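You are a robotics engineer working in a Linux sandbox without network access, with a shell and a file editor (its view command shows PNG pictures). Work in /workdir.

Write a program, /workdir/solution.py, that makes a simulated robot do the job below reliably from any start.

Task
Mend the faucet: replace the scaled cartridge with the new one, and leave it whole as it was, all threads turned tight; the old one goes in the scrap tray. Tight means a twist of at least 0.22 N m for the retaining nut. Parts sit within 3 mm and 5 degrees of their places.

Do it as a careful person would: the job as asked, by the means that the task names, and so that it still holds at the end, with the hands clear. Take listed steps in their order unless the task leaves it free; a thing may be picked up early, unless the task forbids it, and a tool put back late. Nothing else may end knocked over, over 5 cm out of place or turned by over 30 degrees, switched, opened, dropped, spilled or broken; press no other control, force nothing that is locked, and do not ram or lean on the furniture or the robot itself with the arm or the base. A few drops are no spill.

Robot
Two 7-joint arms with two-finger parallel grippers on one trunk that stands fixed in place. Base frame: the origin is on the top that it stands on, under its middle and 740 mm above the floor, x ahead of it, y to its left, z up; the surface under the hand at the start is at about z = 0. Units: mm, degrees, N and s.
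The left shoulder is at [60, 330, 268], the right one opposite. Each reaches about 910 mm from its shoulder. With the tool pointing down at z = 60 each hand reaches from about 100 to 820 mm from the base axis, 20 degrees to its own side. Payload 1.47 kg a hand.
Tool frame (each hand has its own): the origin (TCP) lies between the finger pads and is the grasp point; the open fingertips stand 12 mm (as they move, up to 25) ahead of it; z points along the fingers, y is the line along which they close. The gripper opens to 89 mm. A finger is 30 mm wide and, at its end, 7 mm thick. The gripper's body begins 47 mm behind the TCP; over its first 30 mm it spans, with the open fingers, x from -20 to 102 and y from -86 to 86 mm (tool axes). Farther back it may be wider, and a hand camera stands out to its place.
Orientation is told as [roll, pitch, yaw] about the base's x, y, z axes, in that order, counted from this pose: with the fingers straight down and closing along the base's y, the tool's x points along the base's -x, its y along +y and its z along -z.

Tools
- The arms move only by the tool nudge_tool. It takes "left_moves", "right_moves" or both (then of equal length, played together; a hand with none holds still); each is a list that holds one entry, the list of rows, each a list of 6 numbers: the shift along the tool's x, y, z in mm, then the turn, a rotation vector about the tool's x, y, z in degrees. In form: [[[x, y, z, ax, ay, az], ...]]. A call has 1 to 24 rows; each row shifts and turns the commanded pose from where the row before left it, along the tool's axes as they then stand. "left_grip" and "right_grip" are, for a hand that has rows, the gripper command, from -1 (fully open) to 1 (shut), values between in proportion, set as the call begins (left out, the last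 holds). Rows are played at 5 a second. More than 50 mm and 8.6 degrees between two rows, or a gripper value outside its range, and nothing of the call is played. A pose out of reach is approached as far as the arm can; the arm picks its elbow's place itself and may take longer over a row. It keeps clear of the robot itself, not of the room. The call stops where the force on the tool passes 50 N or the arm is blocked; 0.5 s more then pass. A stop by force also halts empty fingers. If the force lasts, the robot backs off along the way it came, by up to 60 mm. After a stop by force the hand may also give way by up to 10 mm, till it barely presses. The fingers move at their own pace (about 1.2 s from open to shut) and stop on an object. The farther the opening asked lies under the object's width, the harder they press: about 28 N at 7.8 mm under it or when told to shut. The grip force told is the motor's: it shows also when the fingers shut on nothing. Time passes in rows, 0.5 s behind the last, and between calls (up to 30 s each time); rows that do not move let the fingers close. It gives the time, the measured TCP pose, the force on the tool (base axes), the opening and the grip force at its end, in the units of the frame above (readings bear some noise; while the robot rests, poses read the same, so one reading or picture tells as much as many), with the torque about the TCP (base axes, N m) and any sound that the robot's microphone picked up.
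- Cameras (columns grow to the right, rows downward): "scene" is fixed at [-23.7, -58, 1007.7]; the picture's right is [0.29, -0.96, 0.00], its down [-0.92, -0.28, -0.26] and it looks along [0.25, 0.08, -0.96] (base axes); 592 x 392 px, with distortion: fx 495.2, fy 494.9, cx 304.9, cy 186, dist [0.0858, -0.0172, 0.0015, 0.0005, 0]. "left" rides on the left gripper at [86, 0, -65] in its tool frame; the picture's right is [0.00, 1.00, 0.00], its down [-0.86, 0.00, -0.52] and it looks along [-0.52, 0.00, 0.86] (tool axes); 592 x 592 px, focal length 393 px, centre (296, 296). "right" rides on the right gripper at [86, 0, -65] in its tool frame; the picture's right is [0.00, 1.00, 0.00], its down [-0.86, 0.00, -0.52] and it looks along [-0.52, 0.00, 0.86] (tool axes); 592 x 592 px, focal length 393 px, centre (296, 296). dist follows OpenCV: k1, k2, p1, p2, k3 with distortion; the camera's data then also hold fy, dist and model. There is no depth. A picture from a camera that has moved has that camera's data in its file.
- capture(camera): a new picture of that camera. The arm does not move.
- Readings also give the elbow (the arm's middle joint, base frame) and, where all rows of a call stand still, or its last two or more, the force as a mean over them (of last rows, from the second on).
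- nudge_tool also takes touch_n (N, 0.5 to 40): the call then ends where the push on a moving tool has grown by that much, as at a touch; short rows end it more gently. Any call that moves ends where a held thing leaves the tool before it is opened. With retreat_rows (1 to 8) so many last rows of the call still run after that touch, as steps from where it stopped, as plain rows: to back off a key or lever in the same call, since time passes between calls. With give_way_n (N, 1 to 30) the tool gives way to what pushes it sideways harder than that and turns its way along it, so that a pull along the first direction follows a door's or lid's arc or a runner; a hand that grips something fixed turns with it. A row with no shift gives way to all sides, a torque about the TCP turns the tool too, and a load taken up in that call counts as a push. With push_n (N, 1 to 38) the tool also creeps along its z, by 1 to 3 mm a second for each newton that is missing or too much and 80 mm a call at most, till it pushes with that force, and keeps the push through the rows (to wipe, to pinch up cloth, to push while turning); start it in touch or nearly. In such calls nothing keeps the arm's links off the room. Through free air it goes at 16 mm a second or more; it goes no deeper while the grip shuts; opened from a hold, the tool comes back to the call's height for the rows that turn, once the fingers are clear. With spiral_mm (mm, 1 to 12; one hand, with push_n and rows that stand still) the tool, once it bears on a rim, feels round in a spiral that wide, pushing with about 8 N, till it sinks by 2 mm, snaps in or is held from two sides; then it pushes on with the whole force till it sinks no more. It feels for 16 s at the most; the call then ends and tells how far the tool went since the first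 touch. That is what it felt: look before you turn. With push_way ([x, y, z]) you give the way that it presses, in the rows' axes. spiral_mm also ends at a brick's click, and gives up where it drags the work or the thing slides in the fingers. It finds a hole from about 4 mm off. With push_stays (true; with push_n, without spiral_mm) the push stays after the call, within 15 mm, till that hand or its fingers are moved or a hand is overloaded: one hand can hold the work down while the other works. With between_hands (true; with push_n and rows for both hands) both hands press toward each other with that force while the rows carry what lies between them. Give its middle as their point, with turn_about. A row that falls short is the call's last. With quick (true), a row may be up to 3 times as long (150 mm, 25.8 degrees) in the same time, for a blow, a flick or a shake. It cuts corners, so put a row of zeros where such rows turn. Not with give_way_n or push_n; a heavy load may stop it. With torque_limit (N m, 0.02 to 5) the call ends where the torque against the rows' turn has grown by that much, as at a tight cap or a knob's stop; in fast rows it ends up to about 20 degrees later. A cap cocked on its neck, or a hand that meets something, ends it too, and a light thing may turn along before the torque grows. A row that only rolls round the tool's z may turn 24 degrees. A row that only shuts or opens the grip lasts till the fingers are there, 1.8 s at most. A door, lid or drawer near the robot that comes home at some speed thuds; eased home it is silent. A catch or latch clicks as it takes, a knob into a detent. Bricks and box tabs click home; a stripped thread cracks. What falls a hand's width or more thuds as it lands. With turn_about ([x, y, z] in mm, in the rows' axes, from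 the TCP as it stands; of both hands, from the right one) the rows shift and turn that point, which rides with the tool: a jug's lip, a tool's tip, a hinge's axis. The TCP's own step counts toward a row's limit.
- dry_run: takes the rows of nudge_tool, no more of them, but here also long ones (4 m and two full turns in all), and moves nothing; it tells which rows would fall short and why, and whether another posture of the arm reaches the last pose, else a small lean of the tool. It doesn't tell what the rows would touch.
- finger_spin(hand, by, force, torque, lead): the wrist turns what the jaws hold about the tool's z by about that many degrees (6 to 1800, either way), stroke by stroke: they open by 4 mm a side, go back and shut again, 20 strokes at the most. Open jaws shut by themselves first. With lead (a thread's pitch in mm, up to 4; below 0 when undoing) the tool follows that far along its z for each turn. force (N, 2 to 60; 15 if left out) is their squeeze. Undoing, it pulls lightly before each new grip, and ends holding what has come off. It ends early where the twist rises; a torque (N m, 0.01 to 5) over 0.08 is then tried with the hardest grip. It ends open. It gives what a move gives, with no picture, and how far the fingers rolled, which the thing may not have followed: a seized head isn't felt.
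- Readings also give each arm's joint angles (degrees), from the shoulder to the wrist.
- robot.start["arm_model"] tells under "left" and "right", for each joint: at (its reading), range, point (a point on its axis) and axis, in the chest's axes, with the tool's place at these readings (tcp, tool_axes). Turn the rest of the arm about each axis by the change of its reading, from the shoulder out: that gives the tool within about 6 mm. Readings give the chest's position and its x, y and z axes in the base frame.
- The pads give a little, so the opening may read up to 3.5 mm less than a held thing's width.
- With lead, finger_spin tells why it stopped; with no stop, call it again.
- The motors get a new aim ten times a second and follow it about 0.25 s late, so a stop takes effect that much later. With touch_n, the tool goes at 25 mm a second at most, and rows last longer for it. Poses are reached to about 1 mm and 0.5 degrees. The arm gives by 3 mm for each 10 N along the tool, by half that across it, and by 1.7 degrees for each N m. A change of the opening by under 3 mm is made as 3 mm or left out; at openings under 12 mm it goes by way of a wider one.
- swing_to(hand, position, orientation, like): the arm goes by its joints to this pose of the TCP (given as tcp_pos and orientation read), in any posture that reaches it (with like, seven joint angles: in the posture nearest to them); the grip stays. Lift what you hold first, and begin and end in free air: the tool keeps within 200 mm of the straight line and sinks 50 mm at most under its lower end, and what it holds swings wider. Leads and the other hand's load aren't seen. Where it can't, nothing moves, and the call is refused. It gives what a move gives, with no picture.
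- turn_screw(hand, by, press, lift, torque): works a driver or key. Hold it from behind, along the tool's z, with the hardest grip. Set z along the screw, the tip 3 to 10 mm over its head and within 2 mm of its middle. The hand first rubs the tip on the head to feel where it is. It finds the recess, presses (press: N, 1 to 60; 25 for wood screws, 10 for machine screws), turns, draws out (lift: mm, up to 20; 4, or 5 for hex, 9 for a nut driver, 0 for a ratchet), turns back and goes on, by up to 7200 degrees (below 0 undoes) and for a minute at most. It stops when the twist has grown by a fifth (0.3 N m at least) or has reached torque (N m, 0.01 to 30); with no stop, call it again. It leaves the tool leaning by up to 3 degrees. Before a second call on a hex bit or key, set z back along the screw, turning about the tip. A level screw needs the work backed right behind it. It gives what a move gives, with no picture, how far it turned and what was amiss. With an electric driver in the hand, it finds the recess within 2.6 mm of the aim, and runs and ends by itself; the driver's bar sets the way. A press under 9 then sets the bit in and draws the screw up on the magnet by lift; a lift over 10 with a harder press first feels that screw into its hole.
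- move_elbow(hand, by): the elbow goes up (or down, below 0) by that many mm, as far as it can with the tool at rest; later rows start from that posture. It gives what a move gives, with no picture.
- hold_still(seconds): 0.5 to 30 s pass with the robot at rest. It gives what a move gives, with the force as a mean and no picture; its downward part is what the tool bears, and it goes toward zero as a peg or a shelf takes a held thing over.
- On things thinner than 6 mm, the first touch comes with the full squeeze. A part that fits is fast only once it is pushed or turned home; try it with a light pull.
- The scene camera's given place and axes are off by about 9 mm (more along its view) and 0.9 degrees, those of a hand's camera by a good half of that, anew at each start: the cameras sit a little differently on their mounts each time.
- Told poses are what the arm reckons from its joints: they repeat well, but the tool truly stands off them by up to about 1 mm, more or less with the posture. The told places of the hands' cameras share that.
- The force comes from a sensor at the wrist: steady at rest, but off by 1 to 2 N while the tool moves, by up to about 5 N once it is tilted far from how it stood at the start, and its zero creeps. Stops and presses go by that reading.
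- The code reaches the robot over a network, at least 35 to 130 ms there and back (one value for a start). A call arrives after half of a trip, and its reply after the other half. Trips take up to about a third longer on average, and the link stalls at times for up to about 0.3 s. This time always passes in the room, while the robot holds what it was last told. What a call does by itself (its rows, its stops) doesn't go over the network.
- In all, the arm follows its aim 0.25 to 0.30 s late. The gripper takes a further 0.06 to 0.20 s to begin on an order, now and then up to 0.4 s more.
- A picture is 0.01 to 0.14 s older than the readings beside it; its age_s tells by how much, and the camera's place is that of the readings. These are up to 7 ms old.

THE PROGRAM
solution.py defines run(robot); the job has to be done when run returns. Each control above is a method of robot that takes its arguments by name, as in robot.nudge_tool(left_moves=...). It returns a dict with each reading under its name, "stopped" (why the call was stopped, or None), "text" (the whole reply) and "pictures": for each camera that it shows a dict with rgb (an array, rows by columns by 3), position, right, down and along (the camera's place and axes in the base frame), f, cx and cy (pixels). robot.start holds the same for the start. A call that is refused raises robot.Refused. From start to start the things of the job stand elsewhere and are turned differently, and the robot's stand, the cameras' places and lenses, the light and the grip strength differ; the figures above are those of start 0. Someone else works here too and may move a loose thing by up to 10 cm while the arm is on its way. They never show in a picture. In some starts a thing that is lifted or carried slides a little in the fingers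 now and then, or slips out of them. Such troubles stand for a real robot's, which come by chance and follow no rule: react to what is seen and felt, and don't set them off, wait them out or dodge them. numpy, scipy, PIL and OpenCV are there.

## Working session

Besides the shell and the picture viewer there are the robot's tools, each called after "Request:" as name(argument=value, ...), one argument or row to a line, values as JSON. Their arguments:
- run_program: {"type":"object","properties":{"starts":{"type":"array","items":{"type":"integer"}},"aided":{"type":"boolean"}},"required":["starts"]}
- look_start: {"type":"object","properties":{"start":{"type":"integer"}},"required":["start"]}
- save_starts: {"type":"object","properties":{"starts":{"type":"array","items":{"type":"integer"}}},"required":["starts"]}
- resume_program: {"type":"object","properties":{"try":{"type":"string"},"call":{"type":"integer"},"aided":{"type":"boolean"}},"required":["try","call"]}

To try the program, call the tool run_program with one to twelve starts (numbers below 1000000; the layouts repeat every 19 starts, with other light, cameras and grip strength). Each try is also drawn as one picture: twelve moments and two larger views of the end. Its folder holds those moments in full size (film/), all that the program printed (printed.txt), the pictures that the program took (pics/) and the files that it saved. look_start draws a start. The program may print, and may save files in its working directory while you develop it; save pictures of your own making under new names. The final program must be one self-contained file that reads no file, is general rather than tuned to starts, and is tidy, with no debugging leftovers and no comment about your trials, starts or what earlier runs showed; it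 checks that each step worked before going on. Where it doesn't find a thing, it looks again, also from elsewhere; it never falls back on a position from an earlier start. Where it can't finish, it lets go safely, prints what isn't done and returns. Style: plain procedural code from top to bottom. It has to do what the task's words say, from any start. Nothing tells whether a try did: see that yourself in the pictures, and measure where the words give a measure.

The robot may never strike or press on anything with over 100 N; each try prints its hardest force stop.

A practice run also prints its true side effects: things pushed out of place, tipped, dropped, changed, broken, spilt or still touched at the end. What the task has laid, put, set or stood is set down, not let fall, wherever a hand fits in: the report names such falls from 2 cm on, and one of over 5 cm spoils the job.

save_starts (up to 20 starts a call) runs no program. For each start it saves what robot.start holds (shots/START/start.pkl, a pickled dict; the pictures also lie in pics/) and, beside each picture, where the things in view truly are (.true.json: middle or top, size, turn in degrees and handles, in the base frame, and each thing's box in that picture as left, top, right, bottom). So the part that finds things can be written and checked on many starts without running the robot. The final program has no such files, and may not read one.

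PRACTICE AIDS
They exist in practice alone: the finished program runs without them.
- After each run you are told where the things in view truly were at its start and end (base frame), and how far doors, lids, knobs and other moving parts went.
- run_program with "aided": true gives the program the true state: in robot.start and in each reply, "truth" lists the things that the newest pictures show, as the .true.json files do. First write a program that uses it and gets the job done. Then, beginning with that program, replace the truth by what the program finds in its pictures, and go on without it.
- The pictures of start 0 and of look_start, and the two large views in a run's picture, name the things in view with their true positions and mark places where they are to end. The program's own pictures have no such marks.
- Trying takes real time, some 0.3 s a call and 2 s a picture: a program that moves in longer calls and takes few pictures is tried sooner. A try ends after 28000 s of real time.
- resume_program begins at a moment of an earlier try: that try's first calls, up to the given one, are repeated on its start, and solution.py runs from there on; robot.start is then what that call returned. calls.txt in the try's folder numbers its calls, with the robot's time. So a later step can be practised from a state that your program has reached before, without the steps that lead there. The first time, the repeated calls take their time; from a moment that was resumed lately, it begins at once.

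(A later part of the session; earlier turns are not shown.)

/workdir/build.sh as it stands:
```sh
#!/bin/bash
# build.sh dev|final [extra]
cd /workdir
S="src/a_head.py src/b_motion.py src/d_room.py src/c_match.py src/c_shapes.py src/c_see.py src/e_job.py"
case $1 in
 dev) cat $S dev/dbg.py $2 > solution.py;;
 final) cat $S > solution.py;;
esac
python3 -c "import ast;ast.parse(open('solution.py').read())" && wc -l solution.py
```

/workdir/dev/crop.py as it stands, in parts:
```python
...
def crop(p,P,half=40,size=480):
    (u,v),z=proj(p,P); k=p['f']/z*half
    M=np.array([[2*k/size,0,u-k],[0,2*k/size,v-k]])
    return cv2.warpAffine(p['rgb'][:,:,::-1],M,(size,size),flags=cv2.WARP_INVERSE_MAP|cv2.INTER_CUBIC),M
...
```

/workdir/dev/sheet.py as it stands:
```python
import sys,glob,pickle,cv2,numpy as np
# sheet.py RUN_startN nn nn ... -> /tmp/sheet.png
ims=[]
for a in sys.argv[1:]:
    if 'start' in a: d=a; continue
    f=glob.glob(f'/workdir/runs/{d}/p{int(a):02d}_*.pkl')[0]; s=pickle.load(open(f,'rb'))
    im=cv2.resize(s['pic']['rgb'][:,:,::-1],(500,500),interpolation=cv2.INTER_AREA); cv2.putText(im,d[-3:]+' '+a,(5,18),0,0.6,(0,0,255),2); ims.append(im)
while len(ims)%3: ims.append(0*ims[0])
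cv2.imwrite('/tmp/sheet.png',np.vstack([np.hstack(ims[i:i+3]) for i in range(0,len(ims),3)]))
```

```bash
cd /workdir; grep -E "take/drag|drag/bear|snap .*views_round" runs/048_start198/log.txt | sed -E "s/ q \[.*\] eg [0-9]+//; s/.*snap ([0-9]+) .*(\('retaining nut'[^)]*\)).*/snap \1 \2/" | cut -c1-170 | awk '!/^snap/ || !(s==$3$4$5$6$7$8) {print} /^snap/{s=$3$4$5$6$7$8}' | sed -n '1,95p'; python3 dev/sheet.py 048_start198 14 15 16 20 21 22
```

```text
snap 13 ('retaining nut', [229.0, -201.0], 17.0, 12.0, 95)
164 t265 take/drag r [233.9, -198.3, 89.8] o [-0.2, 0.4, -110.9] F [-0.2, -0.1, 0.5] Tz 0.01 ff 0.1 w 2.4 
165    dry take/drag right hand would fall short: row 3 (row 3: joint 2, 4 at its end (1 is at the shoulder); short by 25.0 mm and 2.0 degrees; another posture of the arm
167 t267 take/drag/bear_down r [234.1, -198.4, 77.6] o [-0.2, 0.4, -110.9] F [-0.1, -0.1, 0.9] Tz 0.01 ff 0.1 w 2.4 {'push_n': 4}
168 t270 take/drag/bear_down r [234.4, -198.2, 77.5] o [-0.2, 0.4, -110.9] F [-1.4, -1.0, 3.4] Tz 0.01 ff 0.5 w 2.4 {'push_n': 4}
169 t272 take/drag r [228.3, -234.1, 77.5] o [-0.1, 0.2, -109.1] F [-0.2, -0.2, 0.1] Tz 0.01 ff 0.1 w 2.4 {'push_n': 4}
170 t273 take/drag r [227.3, -234.9, 127.1] o [-0.1, 0.3, -109.1] F [-0.1, -0.1, 0.2] Tz -0.01 ff 0.2 w 2.4 
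snap 16 ('retaining nut', [221.0, -215.0], 9.0, -76.0, 95)
218 t319 take/drag r [226.7, -212.8, 89.4] o [0.0, 0.2, -141.9] F [-0.1, -0.2, 0.5] Tz 0.01 ff 0.0 w 1.9 
219    dry take/drag right hand would fall short: row 3 (row 3: joint 2, 4 at its end (1 is at the shoulder); short by 22.0 mm and 1.0 degrees; another posture of the arm
220    dry take/drag right hand would fall short: row 2 (row 2: joint 2, 4 at its end (1 is at the shoulder); short by 22.0 mm and 1.0 degrees; another posture of the arm
221    dry take/drag right hand would fall short: row 2 (row 2: joint 2, 4 at its end (1 is at the shoulder); short by 19.0 mm and 0.0 degrees; another posture of the arm
222    dry take/drag right hand would fall short: row 2 (row 2: joint 2, 4 at its end (1 is at the shoulder); short by 13.0 mm and 0.0 degrees; another posture of the arm
223    dry take/drag right hand would fall short: row 3, 4 (row 3: joint 2, 4 at its end (1 is at the shoulder); short by 18.0 mm and 1.0 degrees; another posture of the 
224    dry take/drag right hand would fall short: row 2 (row 2: joint 2, 4 at its end (1 is at the shoulder); short by 5.0 mm and 0.0 degrees; another posture of the arm 
225    dry take/drag right hand would fall short: row 3 (row 3: joint 2, 4 at its end (1 is at the shoulder); short by 33.0 mm and 2.0 degrees; another posture of the arm
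226    dry take/drag right hand would fall short: row 2 (row 2: joint 2, 4 at its end (1 is at the shoulder); short by 12.0 mm and 0.0 degrees; another posture of the arm
227    dry take/drag right hand would fall short: row 2 (row 2: joint 2, 4 at its end (1 is at the shoulder); short by 5.0 mm and 0.0 degrees; another posture of the arm 
228    dry take/drag right hand would fall short: row 3 (row 3: joint 2, 4 at its end (1 is at the shoulder); short by 29.0 mm and 2.0 degrees; another posture of the arm
229    dry take/drag right hand would fall short: row 2 (row 2: joint 2, 4 at its end (1 is at the shoulder); short by 10.0 mm and 0.0 degrees; another posture of the arm
231 t322 take/drag/bear_down r [227.2, -212.3, 77.8] o [0.0, 0.2, -141.9] F [-0.6, -0.6, 3.0] Tz 0.01 ff 0.0 w 1.9 {'push_n': 4}
232 t325 take/drag/bear_down r [227.3, -212.2, 77.8] o [0.0, 0.2, -141.9] F [-0.9, -1.2, 3.8] Tz 0.02 ff 0.1 w 1.9 {'push_n': 4}
233 t326 take/drag r [219.6, -218.5, 77.8] o [0.1, 0.5, -141.9] F [0.9, 0.6, 3.2] Tz 0.0 ff 0.1 w 1.9 {'push_n': 4}
234 t327 take/drag r [218.7, -219.6, 126.0] o [0.0, 0.3, -142.0] F [0.3, 0.0, 0.0] Tz 0.01 ff 0.1 w 1.9 
snap 19 ('retaining nut', [219.0, -218.0], 9.0, -76.0, 95)
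256 t362 take/drag r [224.0, -215.7, 88.6] o [0.2, -0.2, -138.7] F [-0.1, -0.1, 0.5] Tz 0.01 ff 0.0 w 2.9 
257    dry take/drag right hand would fall short: row 3 (row 3: joint 2, 4 at its end (1 is at the shoulder); short by 8.0 mm and 0.0 degrees; another posture of the arm 
258    dry take/drag right hand would fall short: row 3 (row 3: joint 2, 4 at its end (1 is at the shoulder); short by 26.0 mm and 2.0 degrees; another posture of the arm
259    dry take/drag right hand would fall short: row 2 (row 2: joint 2, 4 at its end (1 is at the shoulder); short by 17.0 mm and 1.0 degrees; another posture of the arm
260    dry take/drag right hand would fall short: row 2 (row 2: joint 2, 4 at its end (1 is at the shoulder); short by 8.0 mm and 0.0 degrees; another posture of the arm 
261    dry take/drag right hand would fall short: row 2 (row 2: joint 2, 4 at its end (1 is at the shoulder); short by 26.0 mm and 1.0 degrees; another posture of the arm
263 t365 take/drag/bear_down r [224.3, -215.4, 77.7] o [0.1, -0.2, -138.7] F [-0.9, -1.1, 3.9] Tz 0.03 ff 0.1 w 2.9 {'push_n': 4}
264 t366 take/drag r [224.1, -230.0, 76.1] o [0.1, -0.2, -138.2] F [-0.2, 0.1, 0.4] Tz 0.02 ff 0.2 w 2.9 {'push_n': 4}
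265 t368 take/drag r [223.9, -229.7, 126.7] o [0.1, -0.1, -138.2] F [-0.2, 0.0, 0.1] Tz 0.0 ff 0.1 w 2.9 
snap 22 ('retaining nut', [219.0, -217.0], 9.0, -77.0, 95)
287 t402 take/drag r [224.7, -215.2, 89.1] o [0.2, 0.2, -138.3] F [0.5, -0.3, 0.6] Tz 0.01 ff 0.1 w 2.9 
288    dry take/drag right hand would fall short: row 3 (row 3: joint 2, 4 at its end (1 is at the shoulder); short by 9.0 mm and 1.0 degrees; another posture of the arm 
289    dry take/drag right hand would fall short: row 2 (row 2: joint 2, 4 at its end (1 is at the shoulder); short by 18.0 mm and 1.0 degrees; another posture of the arm
290    dry take/drag right hand would fall short: row 2 (row 2: joint 2, 4 at its end (1 is at the shoulder); short by 17.0 mm and 1.0 degrees; another posture of the arm
291    dry take/drag right hand would fall short: row 2 (row 2: joint 2, 4 at its end (1 is at the shoulder); short by 26.0 mm and 1.0 degrees; another posture of the arm
292    dry take/drag right hand would fall short: row 3 (row 3: joint 2, 4 at its end (1 is at the shoulder); short by 43.0 mm and 3.0 degrees; another posture of the arm
293    dry take/drag right hand would fall short: row 2 (row 2: joint 2, 4 at its end (1 is at the shoulder); short by 14.0 mm and 0.0 degrees; another posture of the arm
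294    dry take/drag right hand would fall short: row 2 (row 2: joint 2, 4 at its end (1 is at the shoulder); short by 23.0 mm and 0.0 degrees; another posture of the arm
295    dry take/drag right hand would fall short: row 2 (row 2: joint 2, 4 at its end (1 is at the shoulder); short by 14.0 mm and 0.0 degrees; another posture of the arm
296    dry take/drag right hand would fall short: row 3 (row 3: joint 2, 4 at its end (1 is at the shoulder); short by 31.0 mm and 2.0 degrees; another posture of the arm
297    dry take/drag right hand would fall short: row 2 (row 2: joint 2, 4 at its end (1 is at the shoulder); short by 17.0 mm and 1.0 degrees; another posture of the arm
299 t405 take/drag/bear_down r [225.0, -214.8, 77.9] o [0.2, 0.1, -138.3] F [-0.5, -1.0, 3.2] Tz 0.01 ff 0.0 w 2.9 {'push_n': 4}
300 t406 take/drag r [222.2, -222.5, 78.3] o [0.2, 0.4, -137.7] F [0.5, 0.4, 3.6] Tz 0.03 ff 0.1 w 2.9 {'push_n': 4}
301 t407 take/drag r [221.6, -223.1, 126.6] o [0.2, 0.3, -137.8] F [0.0, 0.0, 0.6] Tz 0.01 ff 0.0 w 2.9 
snap 25 ('retaining nut', [220.0, -217.0], 9.0, -77.0, 95)
323 t442 take/drag r [225.2, -213.3, 89.0] o [-0.2, 0.3, -139.0] F [-0.4, -0.1, 0.2] Tz 0.01 ff 0.1 w 2.4 
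324    dry take/drag right hand would fall short: row 3 (row 3: joint 2, 4 at its end (1 is at the shoulder); short by 7.0 mm and 0.0 degrees; another posture of the arm 
325    dry take/drag right hand would fall short: row 2 (row 2: joint 2, 4 at its end (1 is at the shoulder); short by 17.0 mm and 1.0 degrees; another posture of the arm
326    dry take/drag right hand would fall short: row 2 (row 2: joint 2, 4 at its end (1 is at the shoulder); short by 25.0 mm and 1.0 degrees; another posture of the arm
327    dry take/drag right hand would fall short: row 3, 4 (row 3: joint 2, 4 at its end (1 is at the shoulder); short by 13.0 mm and 1.0 degrees; another posture of the 
328    dry take/drag right hand would fall short: row 2 (row 2: joint 2, 4 at its end (1 is at the shoulder); short by 8.0 mm and 0.0 degrees; another posture of the arm 
329    dry take/drag right hand would fall short: row 3 (row 3: joint 2, 4 at its end (1 is at the shoulder); short by 43.0 mm and 3.0 degrees; another posture of the arm
330    dry take/drag right hand would fall short: row 2 (row 2: joint 2, 4 at its end (1 is at the shoulder); short by 11.0 mm and 0.0 degrees; another posture of the arm
331    dry take/drag right hand would fall short: row 2 (row 2: joint 2, 4 at its end (1 is at the shoulder); short by 25.0 mm and 1.0 degrees; another posture of the arm
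332    dry take/drag right hand would fall short: row 2 (row 2: joint 2, 4 at its end (1 is at the shoulder); short by 7.0 mm and 0.0 degrees; another posture of the arm 
333    dry take/drag right hand would fall short: row 3 (row 3: joint 2, 4 at its end (1 is at the shoulder); short by 31.0 mm and 2.0 degrees; another posture of the arm
334    dry take/drag right hand would fall short: row 2 (row 2: joint 2, 4 at its end (1 is at the shoulder); short by 11.0 mm and 0.0 degrees; another posture of the arm
335    dry take/drag right hand would fall short: row 2 (row 2: joint 2, 4 at its end (1 is at the shoulder); short by 4.0 mm and 0.0 degrees; another posture of the arm 
337 t445 take/drag/bear_down r [225.4, -213.3, 77.8] o [-0.2, 0.3, -139.0] F [-1.2, -1.0, 3.8] Tz 0.02 ff 0.2 w 1.9 {'push_n': 4}
338 t446 take/drag r [226.8, -228.1, 79.0] o [-0.4, 0.6, -137.8] F [-1.0, 0.8, 6.4] Tz 0.02 ff 0.6 w 2.4 {'push_n': 4}
339 t447 take/drag r [225.1, -229.3, 127.1] o [0.2, 0.3, -137.8] F [-0.3, 0.1, 0.6] Tz 0.0 ff 0.1 w 2.4 
snap 28 ('retaining nut', [223.0, -217.0], 9.0, -76.0, 95)
361 t481 take/drag r [217.8, -216.2, 88.2] o [0.2, 0.1, -138.8] F [0.1, 0.2, 0.5] Tz 0.02 ff 0.1 w 1.6 
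362    dry take/drag right hand would fall short: row 3 (row 3: joint 2, 4 at its end (1 is at the shoulder); short by 21.0 mm and 1.0 degrees; another posture of the arm
363    dry take/drag right hand would fall short: row 2 (row 2: joint 2, 4 at its end (1 is at the shoulder); short by 11.0 mm and 1.0 degrees; another posture of the arm
364    dry take/drag right hand would fall short: row 2 (row 2: joint 2, 4 at its end (1 is at the shoulder); short by 17.0 mm and 1.0 degrees; another posture of the arm
366 t484 take/drag/bear_down r [218.0, -216.3, 77.7] o [0.2, 0.1, -138.7] F [-0.2, 0.2, 0.6] Tz 0.01 ff 0.0 w 1.3 {'push_n': 4}
367 t486 take/drag/bear_down r [217.9, -216.2, 77.4] o [0.1, 0.0, -138.7] F [-0.4, -0.5, 4.3] Tz 0.02 ff 5.5 w 0.0 {'push_n': 4}
368 t488 take/drag r [217.6, -218.0, 77.4] o [0.1, 0.0, -138.7] F [-0.1, 0.0, 0.5] Tz 0.01 ff 0.0 w 1.9 {'push_n': 4}
369 t489 take/drag r [217.5, -217.9, 127.5] o [0.1, 0.1, -138.7] F [-0.2, 0.1, 0.3] Tz 0.01 ff 0.0 w 1.9 
snap 31 ('retaining nut', [224.0, -218.0], 9.0, -76.0, 95)
391 t525 take/drag r [218.6, -217.4, 88.8] o [0.0, -0.2, -139.8] F [0.0, 0.1, 0.6] Tz 0.01 ff 0.1 w 1.6 
392    dry take/drag right hand would fall short: row 3 (row 3: joint 2, 4 at its end (1 is at the shoulder); short by 21.0 mm and 1.0 degrees; another posture of the arm
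393    dry take/drag right hand would fall short: row 2 (row 2: joint 2, 4 at its end (1 is at the shoulder); short by 11.0 mm and 0.0 degrees; another posture of the arm
394    dry take/drag right hand would fall short: row 3 (row 3: joint 2, 4 at its end (1 is at the shoulder); short by 38.0 mm and 3.0 degrees; another posture of the arm
396 t528 take/drag/bear_down r [218.4, -217.6, 77.7] o [0.0, -0.1, -139.8] F [-0.6, 0.0, 2.1] Tz 0.01 ff 0.0 w 1.6 {'push_n': 4}
397 t530 take/drag/bear_down r [218.7, -217.3, 77.4] o [0.1, -0.2, -139.8] F [-0.8, -0.3, 3.8] Tz 0.01 ff 22.0 w 0.0 {'push_n': 4}
398 t532 take/drag r [218.3, -220.6, 77.6] o [0.0, -0.2, -139.8] F [0.0, 0.2, 0.8] Tz 0.01 ff 0.1 w 1.9 {'push_n': 4}
399 t533 take/drag r [218.4, -220.2, 127.8] o [0.1, -0.1, -139.8] F [0.0, 0.3, 0.3] Tz 0.02 ff 0.1 w 1.9 
snap 34 ('retaining nut', [225.0, -218.0], 9.0, -76.0, 95)
421 t567 take/drag r [220.6, -217.8, 88.6] o [0.1, -0.1, -138.9] F [0.1, 0.2, 0.2] Tz 0.0 ff 0.1 w 1.9 
422    dry take/drag right hand would fall short: row 3 (row 3: joint 2, 4 at its end (1 is at the shoulder); short by 18.0 mm and 1.0 degrees; another posture of the arm
423    dry take/drag right hand would fall short: row 2 (row 2: joint 2, 4 at its end (1 is at the shoulder); short by 22.0 mm and 1.0 degrees; another posture of the arm
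424    dry take/drag right hand would fall short: row 3 (row 3: joint 2, 4 at its end (1 is at the shoulder); short by 36.0 mm and 2.0 degrees; another posture of the arm
426 t570 take/drag/bear_down r [220.6, -217.8, 77.5] o [0.1, 0.0, -138.9] F [-1.2, -0.3, 3.4] Tz 0.02 ff 0.1 w 1.9 {'push_n': 4}
427 t571 take/drag r [220.3, -221.8, 78.2] o [-0.1, 0.1, -138.5] F [-1.1, 0.5, 4.2] Tz 0.0 ff 0.1 w 2.4 {'push_n': 4}
428 t572 take/drag r [220.2, -222.9, 126.5] o [0.1, 0.1, -138.5] F [-0.1, 0.2, 0.0] Tz 0.01 ff 0.0 w 1.9 
snap 37 ('retaining nut', [225.0, -218.0], 9.0, -75.0, 95)
450 t606 take/drag r [230.7, -214.6, 89.2] o [-0.1, 0.2, -138.1] F [-0.2, 0.3, 0.4] Tz 0.01 ff 0.0 w 1.3 
451    dry take/drag right hand would fall short: row 3 (row 3: joint 2, 4 at its end (1 is at the shoulder); short by 18.0 mm and 1.0 degrees; another posture of the arm
```

View /tmp/sheet.png

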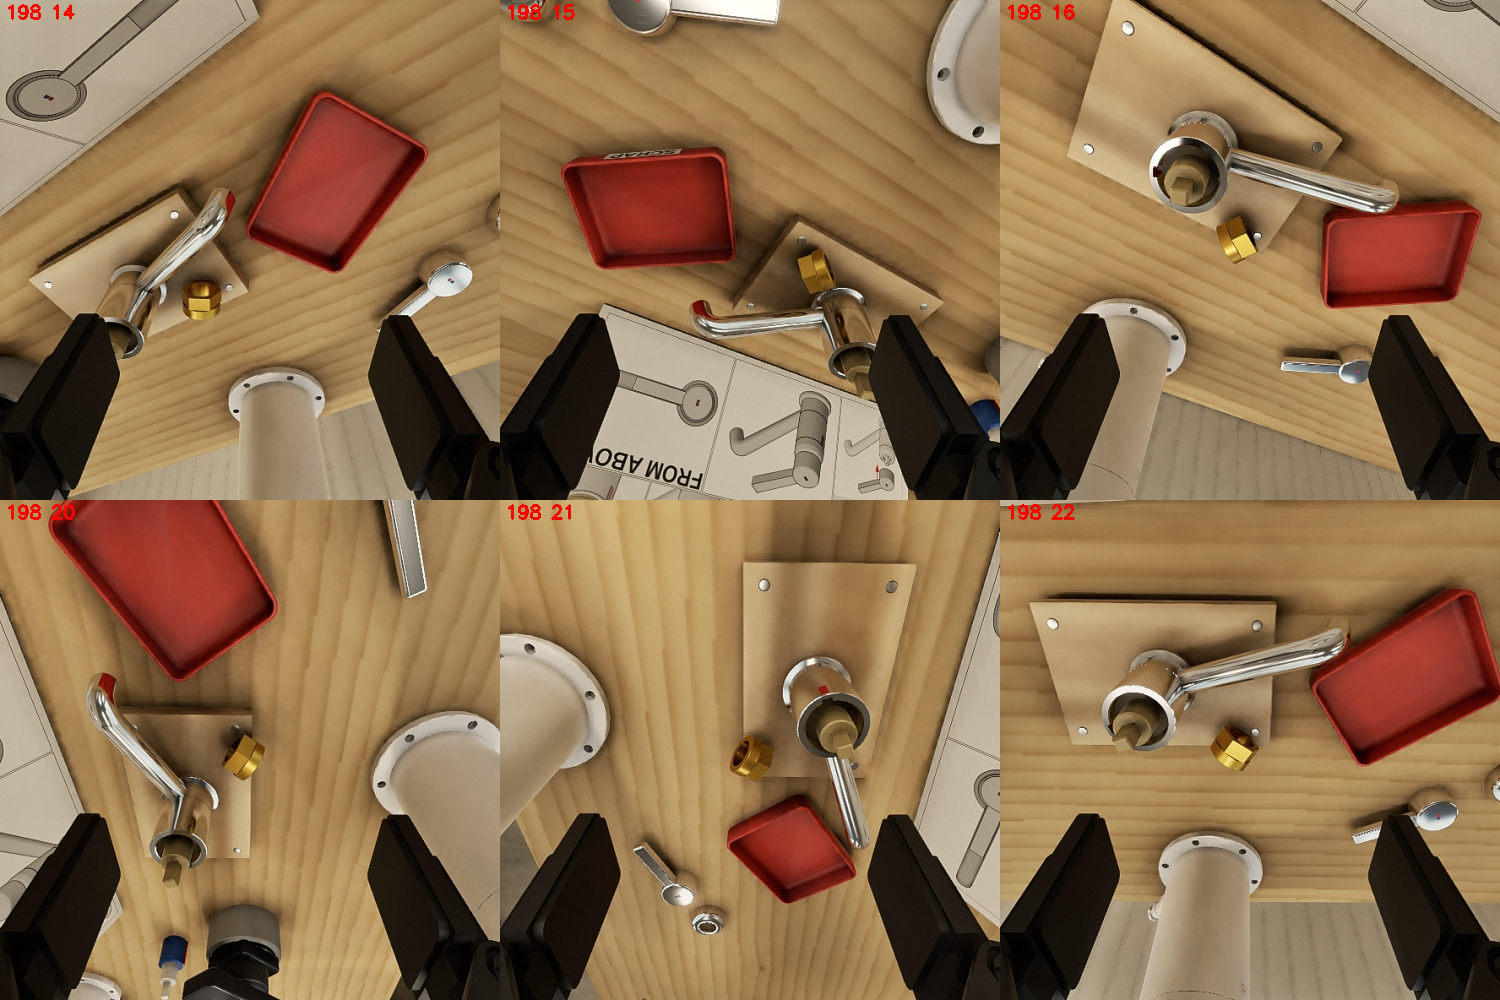

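```bash
cd /workdir; ./build.sh final; cp -r src dev/bak/src_049; grep -nE "open\(|pickle|truth|log\(" solution.py | grep -v "in_the_open"
```

```text
1632 solution.py
686:    image = np.log(cv2.GaussianBlur(rgb.astype(np.float32), (0, 0), 0.7) + 15)
```

Request:
run_program(
  starts=[210,211,212,213,214,215,216,217,218,40313,620547,873209],
)

```text
start 210: the program ran to its end; ended at 636 s after 420 calls; force stops 0; side effects: none; picture: runs/049_start210/film.png
truly, at the start (base frame, mm): cartridge middle [18.0, 143.0, 37.0], turned 105.0 degrees; dome cover middle [203.0, 100.0, 97.0], turned -70.0 degrees; faucet lever middle [214.0, 68.0, 119.0], turned -70.0 degrees; faucet scrap top [216.0, -139.0, 4.0], turned -115.0 degrees; leaflet middle [501.0, 62.0, 133.0], turned -100.0 degrees; scrap tray middle [216.0, -139.0, 13.0], turned -115.0 degrees
truly, at the end (base frame, mm): dome cover middle [203.0, 100.0, 97.0], turned -70.0 degrees; faucet lever middle [215.0, 69.0, 119.0], turned -69.0 degrees; scaled cartridge middle [214.0, -138.0, 41.0], turned -80.0 degrees; faucet scrap top [216.0, -139.0, 4.0], turned -115.0 degrees
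The nut is turned with 0.42 N m.
The faucet is mended.

start 211: the program ran to its end; ended at 582 s after 374 calls; force stops 0; side effects: none; picture: runs/049_start211/film.png
truly, at the start (base frame, mm): cartridge middle [203.0, 329.0, 37.0], turned 22.0 degrees; dome cover middle [285.0, 210.0, 97.0], turned -115.0 degrees; faucet lever middle [271.0, 180.0, 119.0], turned -115.0 degrees; leaflet middle [499.0, 65.0, 133.0], turned -144.0 degrees
truly, at the end (base frame, mm): dome cover middle [285.0, 210.0, 97.0], turned -115.0 degrees; faucet lever middle [270.0, 180.0, 119.0], turned -116.0 degrees; scaled cartridge middle [78.0, 119.0, 41.0], turned -170.0 degrees
The nut is turned with 0.40 N m.
The faucet is mended.

start 212: the program ran to its end; ended at 640 s after 397 calls; force stops 0; side effects: none; picture: runs/049_start212/film.png
truly, at the start (base frame, mm): cartridge middle [83.0, -133.0, 37.0], turned -65.0 degrees; dome cover middle [285.0, -210.0, 97.0], turned -25.0 degrees; faucet lever middle [315.0, -224.0, 119.0], turned -25.0 degrees; faucet scrap top [372.0, -443.0, 4.0], turned -9.0 degrees; scrap tray middle [372.0, -443.0, 13.0], turned -9.0 degrees; leaflet middle [605.0, -34.0, 133.0], turned -41.0 degrees
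truly, at the end (base frame, mm): cartridge middle [284.0, -210.0, 83.0], turned -24.0 degrees; dome cover middle [285.0, -210.0, 97.0], turned -25.0 degrees; faucet lever middle [315.0, -224.0, 119.0], turned -25.0 degrees; scaled cartridge middle [376.0, -443.0, 41.0], turned -109.0 degrees; faucet scrap top [372.0, -443.0, 4.0], turned -9.0 degrees
The nut is turned with 0.38 N m.
The faucet is mended.

start 213: the program ran to its end; ended at 670 s after 440 calls; force stops 0; side effects: none; picture: runs/049_start213/film.png
truly, at the start (base frame, mm): cartridge middle [147.0, 125.0, 37.0], turned 109.0 degrees; dome cover middle [253.0, -150.0, 97.0], turned -70.0 degrees; faucet lever middle [264.0, -182.0, 119.0], turned -70.0 degrees; faucet scrap top [191.0, -440.0, 4.0], turned -106.0 degrees; leaflet middle [472.0, -172.0, 133.0], turned -86.0 degrees; scrap tray middle [191.0, -440.0, 13.0], turned -106.0 degrees
truly, at the end (base frame, mm): cartridge middle [252.0, -149.0, 83.0], turned -69.0 degrees; dome cover middle [253.0, -150.0, 97.0], turned -70.0 degrees; faucet lever middle [264.0, -182.0, 119.0], turned -70.0 degrees; scaled cartridge middle [200.0, -478.0, 41.0], turned 140.0 degrees; faucet scrap top [191.0, -440.0, 4.0], turned -106.0 degrees
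The nut is turned with 0.39 N m.
The faucet is mended.

start 214: the program ran to its end; ended at 606 s after 412 calls; force stops 0; side effects: none; picture: runs/049_start214/film.png
truly, at the start (base frame, mm): cartridge middle [213.0, 253.0, 37.0], turned 46.0 degrees; dome cover middle [203.0, 100.0, 97.0], turned -70.0 degrees; faucet lever middle [214.0, 68.0, 119.0], turned -70.0 degrees; faucet scrap top [138.0, -85.0, 4.0], turned -93.0 degrees; leaflet middle [505.0, 179.0, 133.0], turned -101.0 degrees; scrap tray middle [138.0, -85.0, 13.0], turned -93.0 degrees
truly, at the end (base frame, mm): dome cover middle [203.0, 100.0, 97.0], turned -70.0 degrees; faucet lever middle [215.0, 69.0, 119.0], turned -70.0 degrees; scaled cartridge middle [138.0, -86.0, 41.0], turned -170.0 degrees; faucet scrap top [138.0, -85.0, 4.0], turned -93.0 degrees
The nut is turned with 0.43 N m.
The faucet is mended.

start 215: the program ran to its end; ended at 621 s after 397 calls; force stops 0; side effects: none; picture: runs/049_start215/film.png
truly, at the start (base frame, mm): cartridge middle [121.0, -156.0, 37.0], turned 85.0 degrees; dome cover middle [285.0, -210.0, 97.0], turned -25.0 degrees; faucet lever middle [315.0, -224.0, 119.0], turned -25.0 degrees; faucet scrap top [355.0, -416.0, 4.0], turned -39.0 degrees; scrap tray middle [355.0, -416.0, 13.0], turned -39.0 degrees; leaflet middle [492.0, 16.0, 133.0], turned -57.0 degrees
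truly, at the end (base frame, mm): cartridge middle [283.0, -210.0, 83.0], turned -24.0 degrees; dome cover middle [285.0, -210.0, 97.0], turned -25.0 degrees; faucet lever middle [315.0, -224.0, 119.0], turned -25.0 degrees; scaled cartridge middle [355.0, -416.0, 41.0], turned -110.0 degrees; faucet scrap top [355.0, -416.0, 4.0], turned -39.0 degrees
The nut is turned with 0.39 N m.
The faucet is mended.

start 216: the program ran to its end; ended at 806 s after 551 calls; force stops 0; side effects: none; picture: runs/049_start216/film.png
truly, at the start (base frame, mm): cartridge middle [96.0, -53.0, 37.0], turned 73.0 degrees; dome cover middle [214.0, -139.0, 97.0], turned -25.0 degrees; faucet lever middle [245.0, -153.0, 119.0], turned -25.0 degrees; faucet scrap top [377.0, -358.0, 4.0], turned -30.0 degrees; leaflet middle [443.0, -47.0, 133.0], turned -61.0 degrees; scrap tray middle [377.0, -358.0, 13.0], turned -30.0 degrees
truly, at the end (base frame, mm): cartridge middle [213.0, -138.0, 83.0], turned -25.0 degrees; dome cover middle [214.0, -139.0, 97.0], turned -24.0 degrees; faucet lever middle [244.0, -154.0, 119.0], turned -26.0 degrees; scaled cartridge middle [377.0, -356.0, 41.0], turned -90.0 degrees; faucet scrap top [377.0, -358.0, 4.0], turned -30.0 degrees
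The nut is turned with 0.41 N m.
The faucet is mended.

start 217: the program ran to its end; ended at 588 s after 407 calls; force stops 0; side effects: none; picture: runs/049_start217/film.png
truly, at the start (base frame, mm): cartridge middle [42.0, 103.0, 37.0], turned 54.0 degrees; dome cover middle [214.0, -139.0, 97.0], turned -25.0 degrees; faucet lever middle [245.0, -153.0, 119.0], turned -25.0 degrees; faucet scrap top [353.0, -282.0, 4.0], turned -10.0 degrees; leaflet middle [363.0, 20.0, 133.0], turned -42.0 degrees; scrap tray middle [353.0, -282.0, 13.0], turned -10.0 degrees
truly, at the end (base frame, mm): cartridge middle [213.0, -139.0, 83.0], turned -25.0 degrees; retaining nut middle [214.0, -139.0, 91.0], turned -30.0 degrees; dome cover middle [214.0, -139.0, 97.0], turned -24.0 degrees; faucet lever middle [244.0, -154.0, 119.0], turned -26.0 degrees; scaled cartridge middle [354.0, -280.0, 41.0], turned -90.0 degrees; faucet scrap top [353.0, -282.0, 4.0], turned -10.0 degrees
The nut is turned with 0.38 N m.
The faucet is mended.

start 218: the program ran to its end; ended at 608 s after 383 calls; force stops 0; side effects: none; picture: runs/049_start218/film.png
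truly, at the start (base frame, mm): cartridge middle [160.0, -72.0, 37.0], turned 158.0 degrees; dome cover middle [285.0, -210.0, 97.0], turned -25.0 degrees; faucet lever middle [315.0, -224.0, 119.0], turned -25.0 degrees; faucet scrap top [387.0, -368.0, 4.0], turned -51.0 degrees; leaflet middle [540.0, -91.0, 133.0], turned -48.0 degrees; scrap tray middle [387.0, -368.0, 13.0], turned -51.0 degrees
truly, at the end (base frame, mm): cartridge middle [284.0, -209.0, 83.0], turned -25.0 degrees; dome cover middle [285.0, -210.0, 97.0], turned -24.0 degrees; faucet lever middle [315.0, -224.0, 119.0], turned -25.0 degrees; scaled cartridge middle [388.0, -364.0, 41.0], turned -90.0 degrees; faucet scrap top [387.0, -368.0, 4.0], turned -51.0 degrees
The nut is turned with 0.37 N m.
The faucet is mended.

start 40313: the program ran to its end; ended at 602 s after 386 calls; force stops 0; side effects: none; picture: runs/049_start40313/film.png
truly, at the start (base frame, mm): cartridge middle [134.0, -95.0, 37.0], turned 156.0 degrees; dome cover middle [285.0, -210.0, 97.0], turned -25.0 degrees; faucet lever middle [315.0, -224.0, 119.0], turned -25.0 degrees; faucet scrap top [466.0, -391.0, 4.0], turned -68.0 degrees; leaflet middle [423.0, -35.0, 133.0], turned -38.0 degrees; scrap tray middle [466.0, -391.0, 13.0], turned -68.0 degrees
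truly, at the end (base frame, mm): cartridge middle [283.0, -209.0, 83.0], turned -26.0 degrees; dome cover middle [285.0, -210.0, 97.0], turned -25.0 degrees; faucet lever middle [315.0, -225.0, 119.0], turned -26.0 degrees; scaled cartridge middle [467.0, -390.0, 41.0], turned 0.0 degrees; faucet scrap top [466.0, -391.0, 4.0], turned -68.0 degrees
The nut is turned with 0.40 N m.
The faucet is mended.

start 620547: the program ran to its end; ended at 716 s after 478 calls; force stops 0; side effects: none; picture: runs/049_start620547/film.png
truly, at the start (base frame, mm): cartridge middle [96.0, -53.0, 37.0], turned 73.0 degrees; dome cover middle [214.0, -139.0, 97.0], turned -25.0 degrees; faucet lever middle [245.0, -153.0, 119.0], turned -25.0 degrees; faucet scrap top [377.0, -358.0, 4.0], turned -30.0 degrees; leaflet middle [443.0, -47.0, 133.0], turned -61.0 degrees; scrap tray middle [377.0, -358.0, 13.0], turned -30.0 degrees
truly, at the end (base frame, mm): cartridge middle [213.0, -139.0, 83.0], turned -25.0 degrees; retaining nut middle [214.0, -139.0, 91.0], turned 149.0 degrees; dome cover middle [214.0, -139.0, 97.0], turned -23.0 degrees; faucet lever middle [245.0, -153.0, 119.0], turned -25.0 degrees; scaled cartridge middle [379.0, -357.0, 41.0], turned -89.0 degrees; faucet scrap top [377.0, -358.0, 4.0], turned -30.0 degrees
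The nut is turned with 0.38 N m.
The faucet is mended.

start 873209: the program ran to its end; ended at 821 s after 598 calls; force stops 0; side effects: none; picture: runs/049_start873209/film.png
truly, at the start (base frame, mm): cartridge middle [96.0, -53.0, 37.0], turned 73.0 degrees; dome cover middle [214.0, -139.0, 97.0], turned -25.0 degrees; faucet lever middle [245.0, -153.0, 119.0], turned -25.0 degrees; faucet scrap top [377.0, -358.0, 4.0], turned -30.0 degrees; leaflet middle [443.0, -47.0, 133.0], turned -61.0 degrees; scrap tray middle [377.0, -358.0, 13.0], turned -30.0 degrees
truly, at the end (base frame, mm): cartridge middle [213.0, -139.0, 83.0], turned -25.0 degrees; retaining nut middle [214.0, -139.0, 91.0], turned -31.0 degrees; dome cover middle [214.0, -139.0, 97.0], turned -24.0 degrees; faucet lever middle [245.0, -153.0, 119.0], turned -24.0 degrees; scaled cartridge middle [376.0, -357.0, 41.0], turned -90.0 degrees; faucet scrap top [377.0, -358.0, 4.0], turned -30.0 degrees
Beginning anew: the new cartridge slipped from the fingers.
The nut is turned with 0.37 N m.
The faucet is mended.
```

```bash
cd /workdir; python3 - <<'EOF'
from PIL import Image
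W=Image.new('RGB',(3*660,4*270),'white')
for i,s in enumerate(list(range(210,219))+[40313,620547,873209]):
    f=Image.open(f'runs/049_start{s}/film.png')
    W.paste(f.crop((18,600,622,1000)).resize((392,260)),((i%3)*660,(i//3)*270))
    W.paste(f.crop((760,600,1160,1000)).resize((260,260)),((i%3)*660+392,(i//3)*270))
W.save('/tmp/ends.png')
EOF
cmp solution.py runs/049_start210/solution.py && echo same; head -5 runs/049_start873209/calls.txt | cut -c1-200; grep -ciE "thud|crack" runs/049_start*/calls.txt
```

```text
same
1 1.0 s nudge_tool
2 4.0 s nudge_tool
3 5.1 s swing_to
4 5.9 s nudge_tool
5 6.0 s dry_run
runs/049_start210/calls.txt:0
runs/049_start211/calls.txt:0
runs/049_start212/calls.txt:0
runs/049_start213/calls.txt:0
runs/049_start214/calls.txt:0
runs/049_start215/calls.txt:0
runs/049_start216/calls.txt:0
runs/049_start217/calls.txt:0
runs/049_start218/calls.txt:0
runs/049_start40313/calls.txt:0
runs/049_start620547/calls.txt:0
runs/049_start873209/calls.txt:0
```

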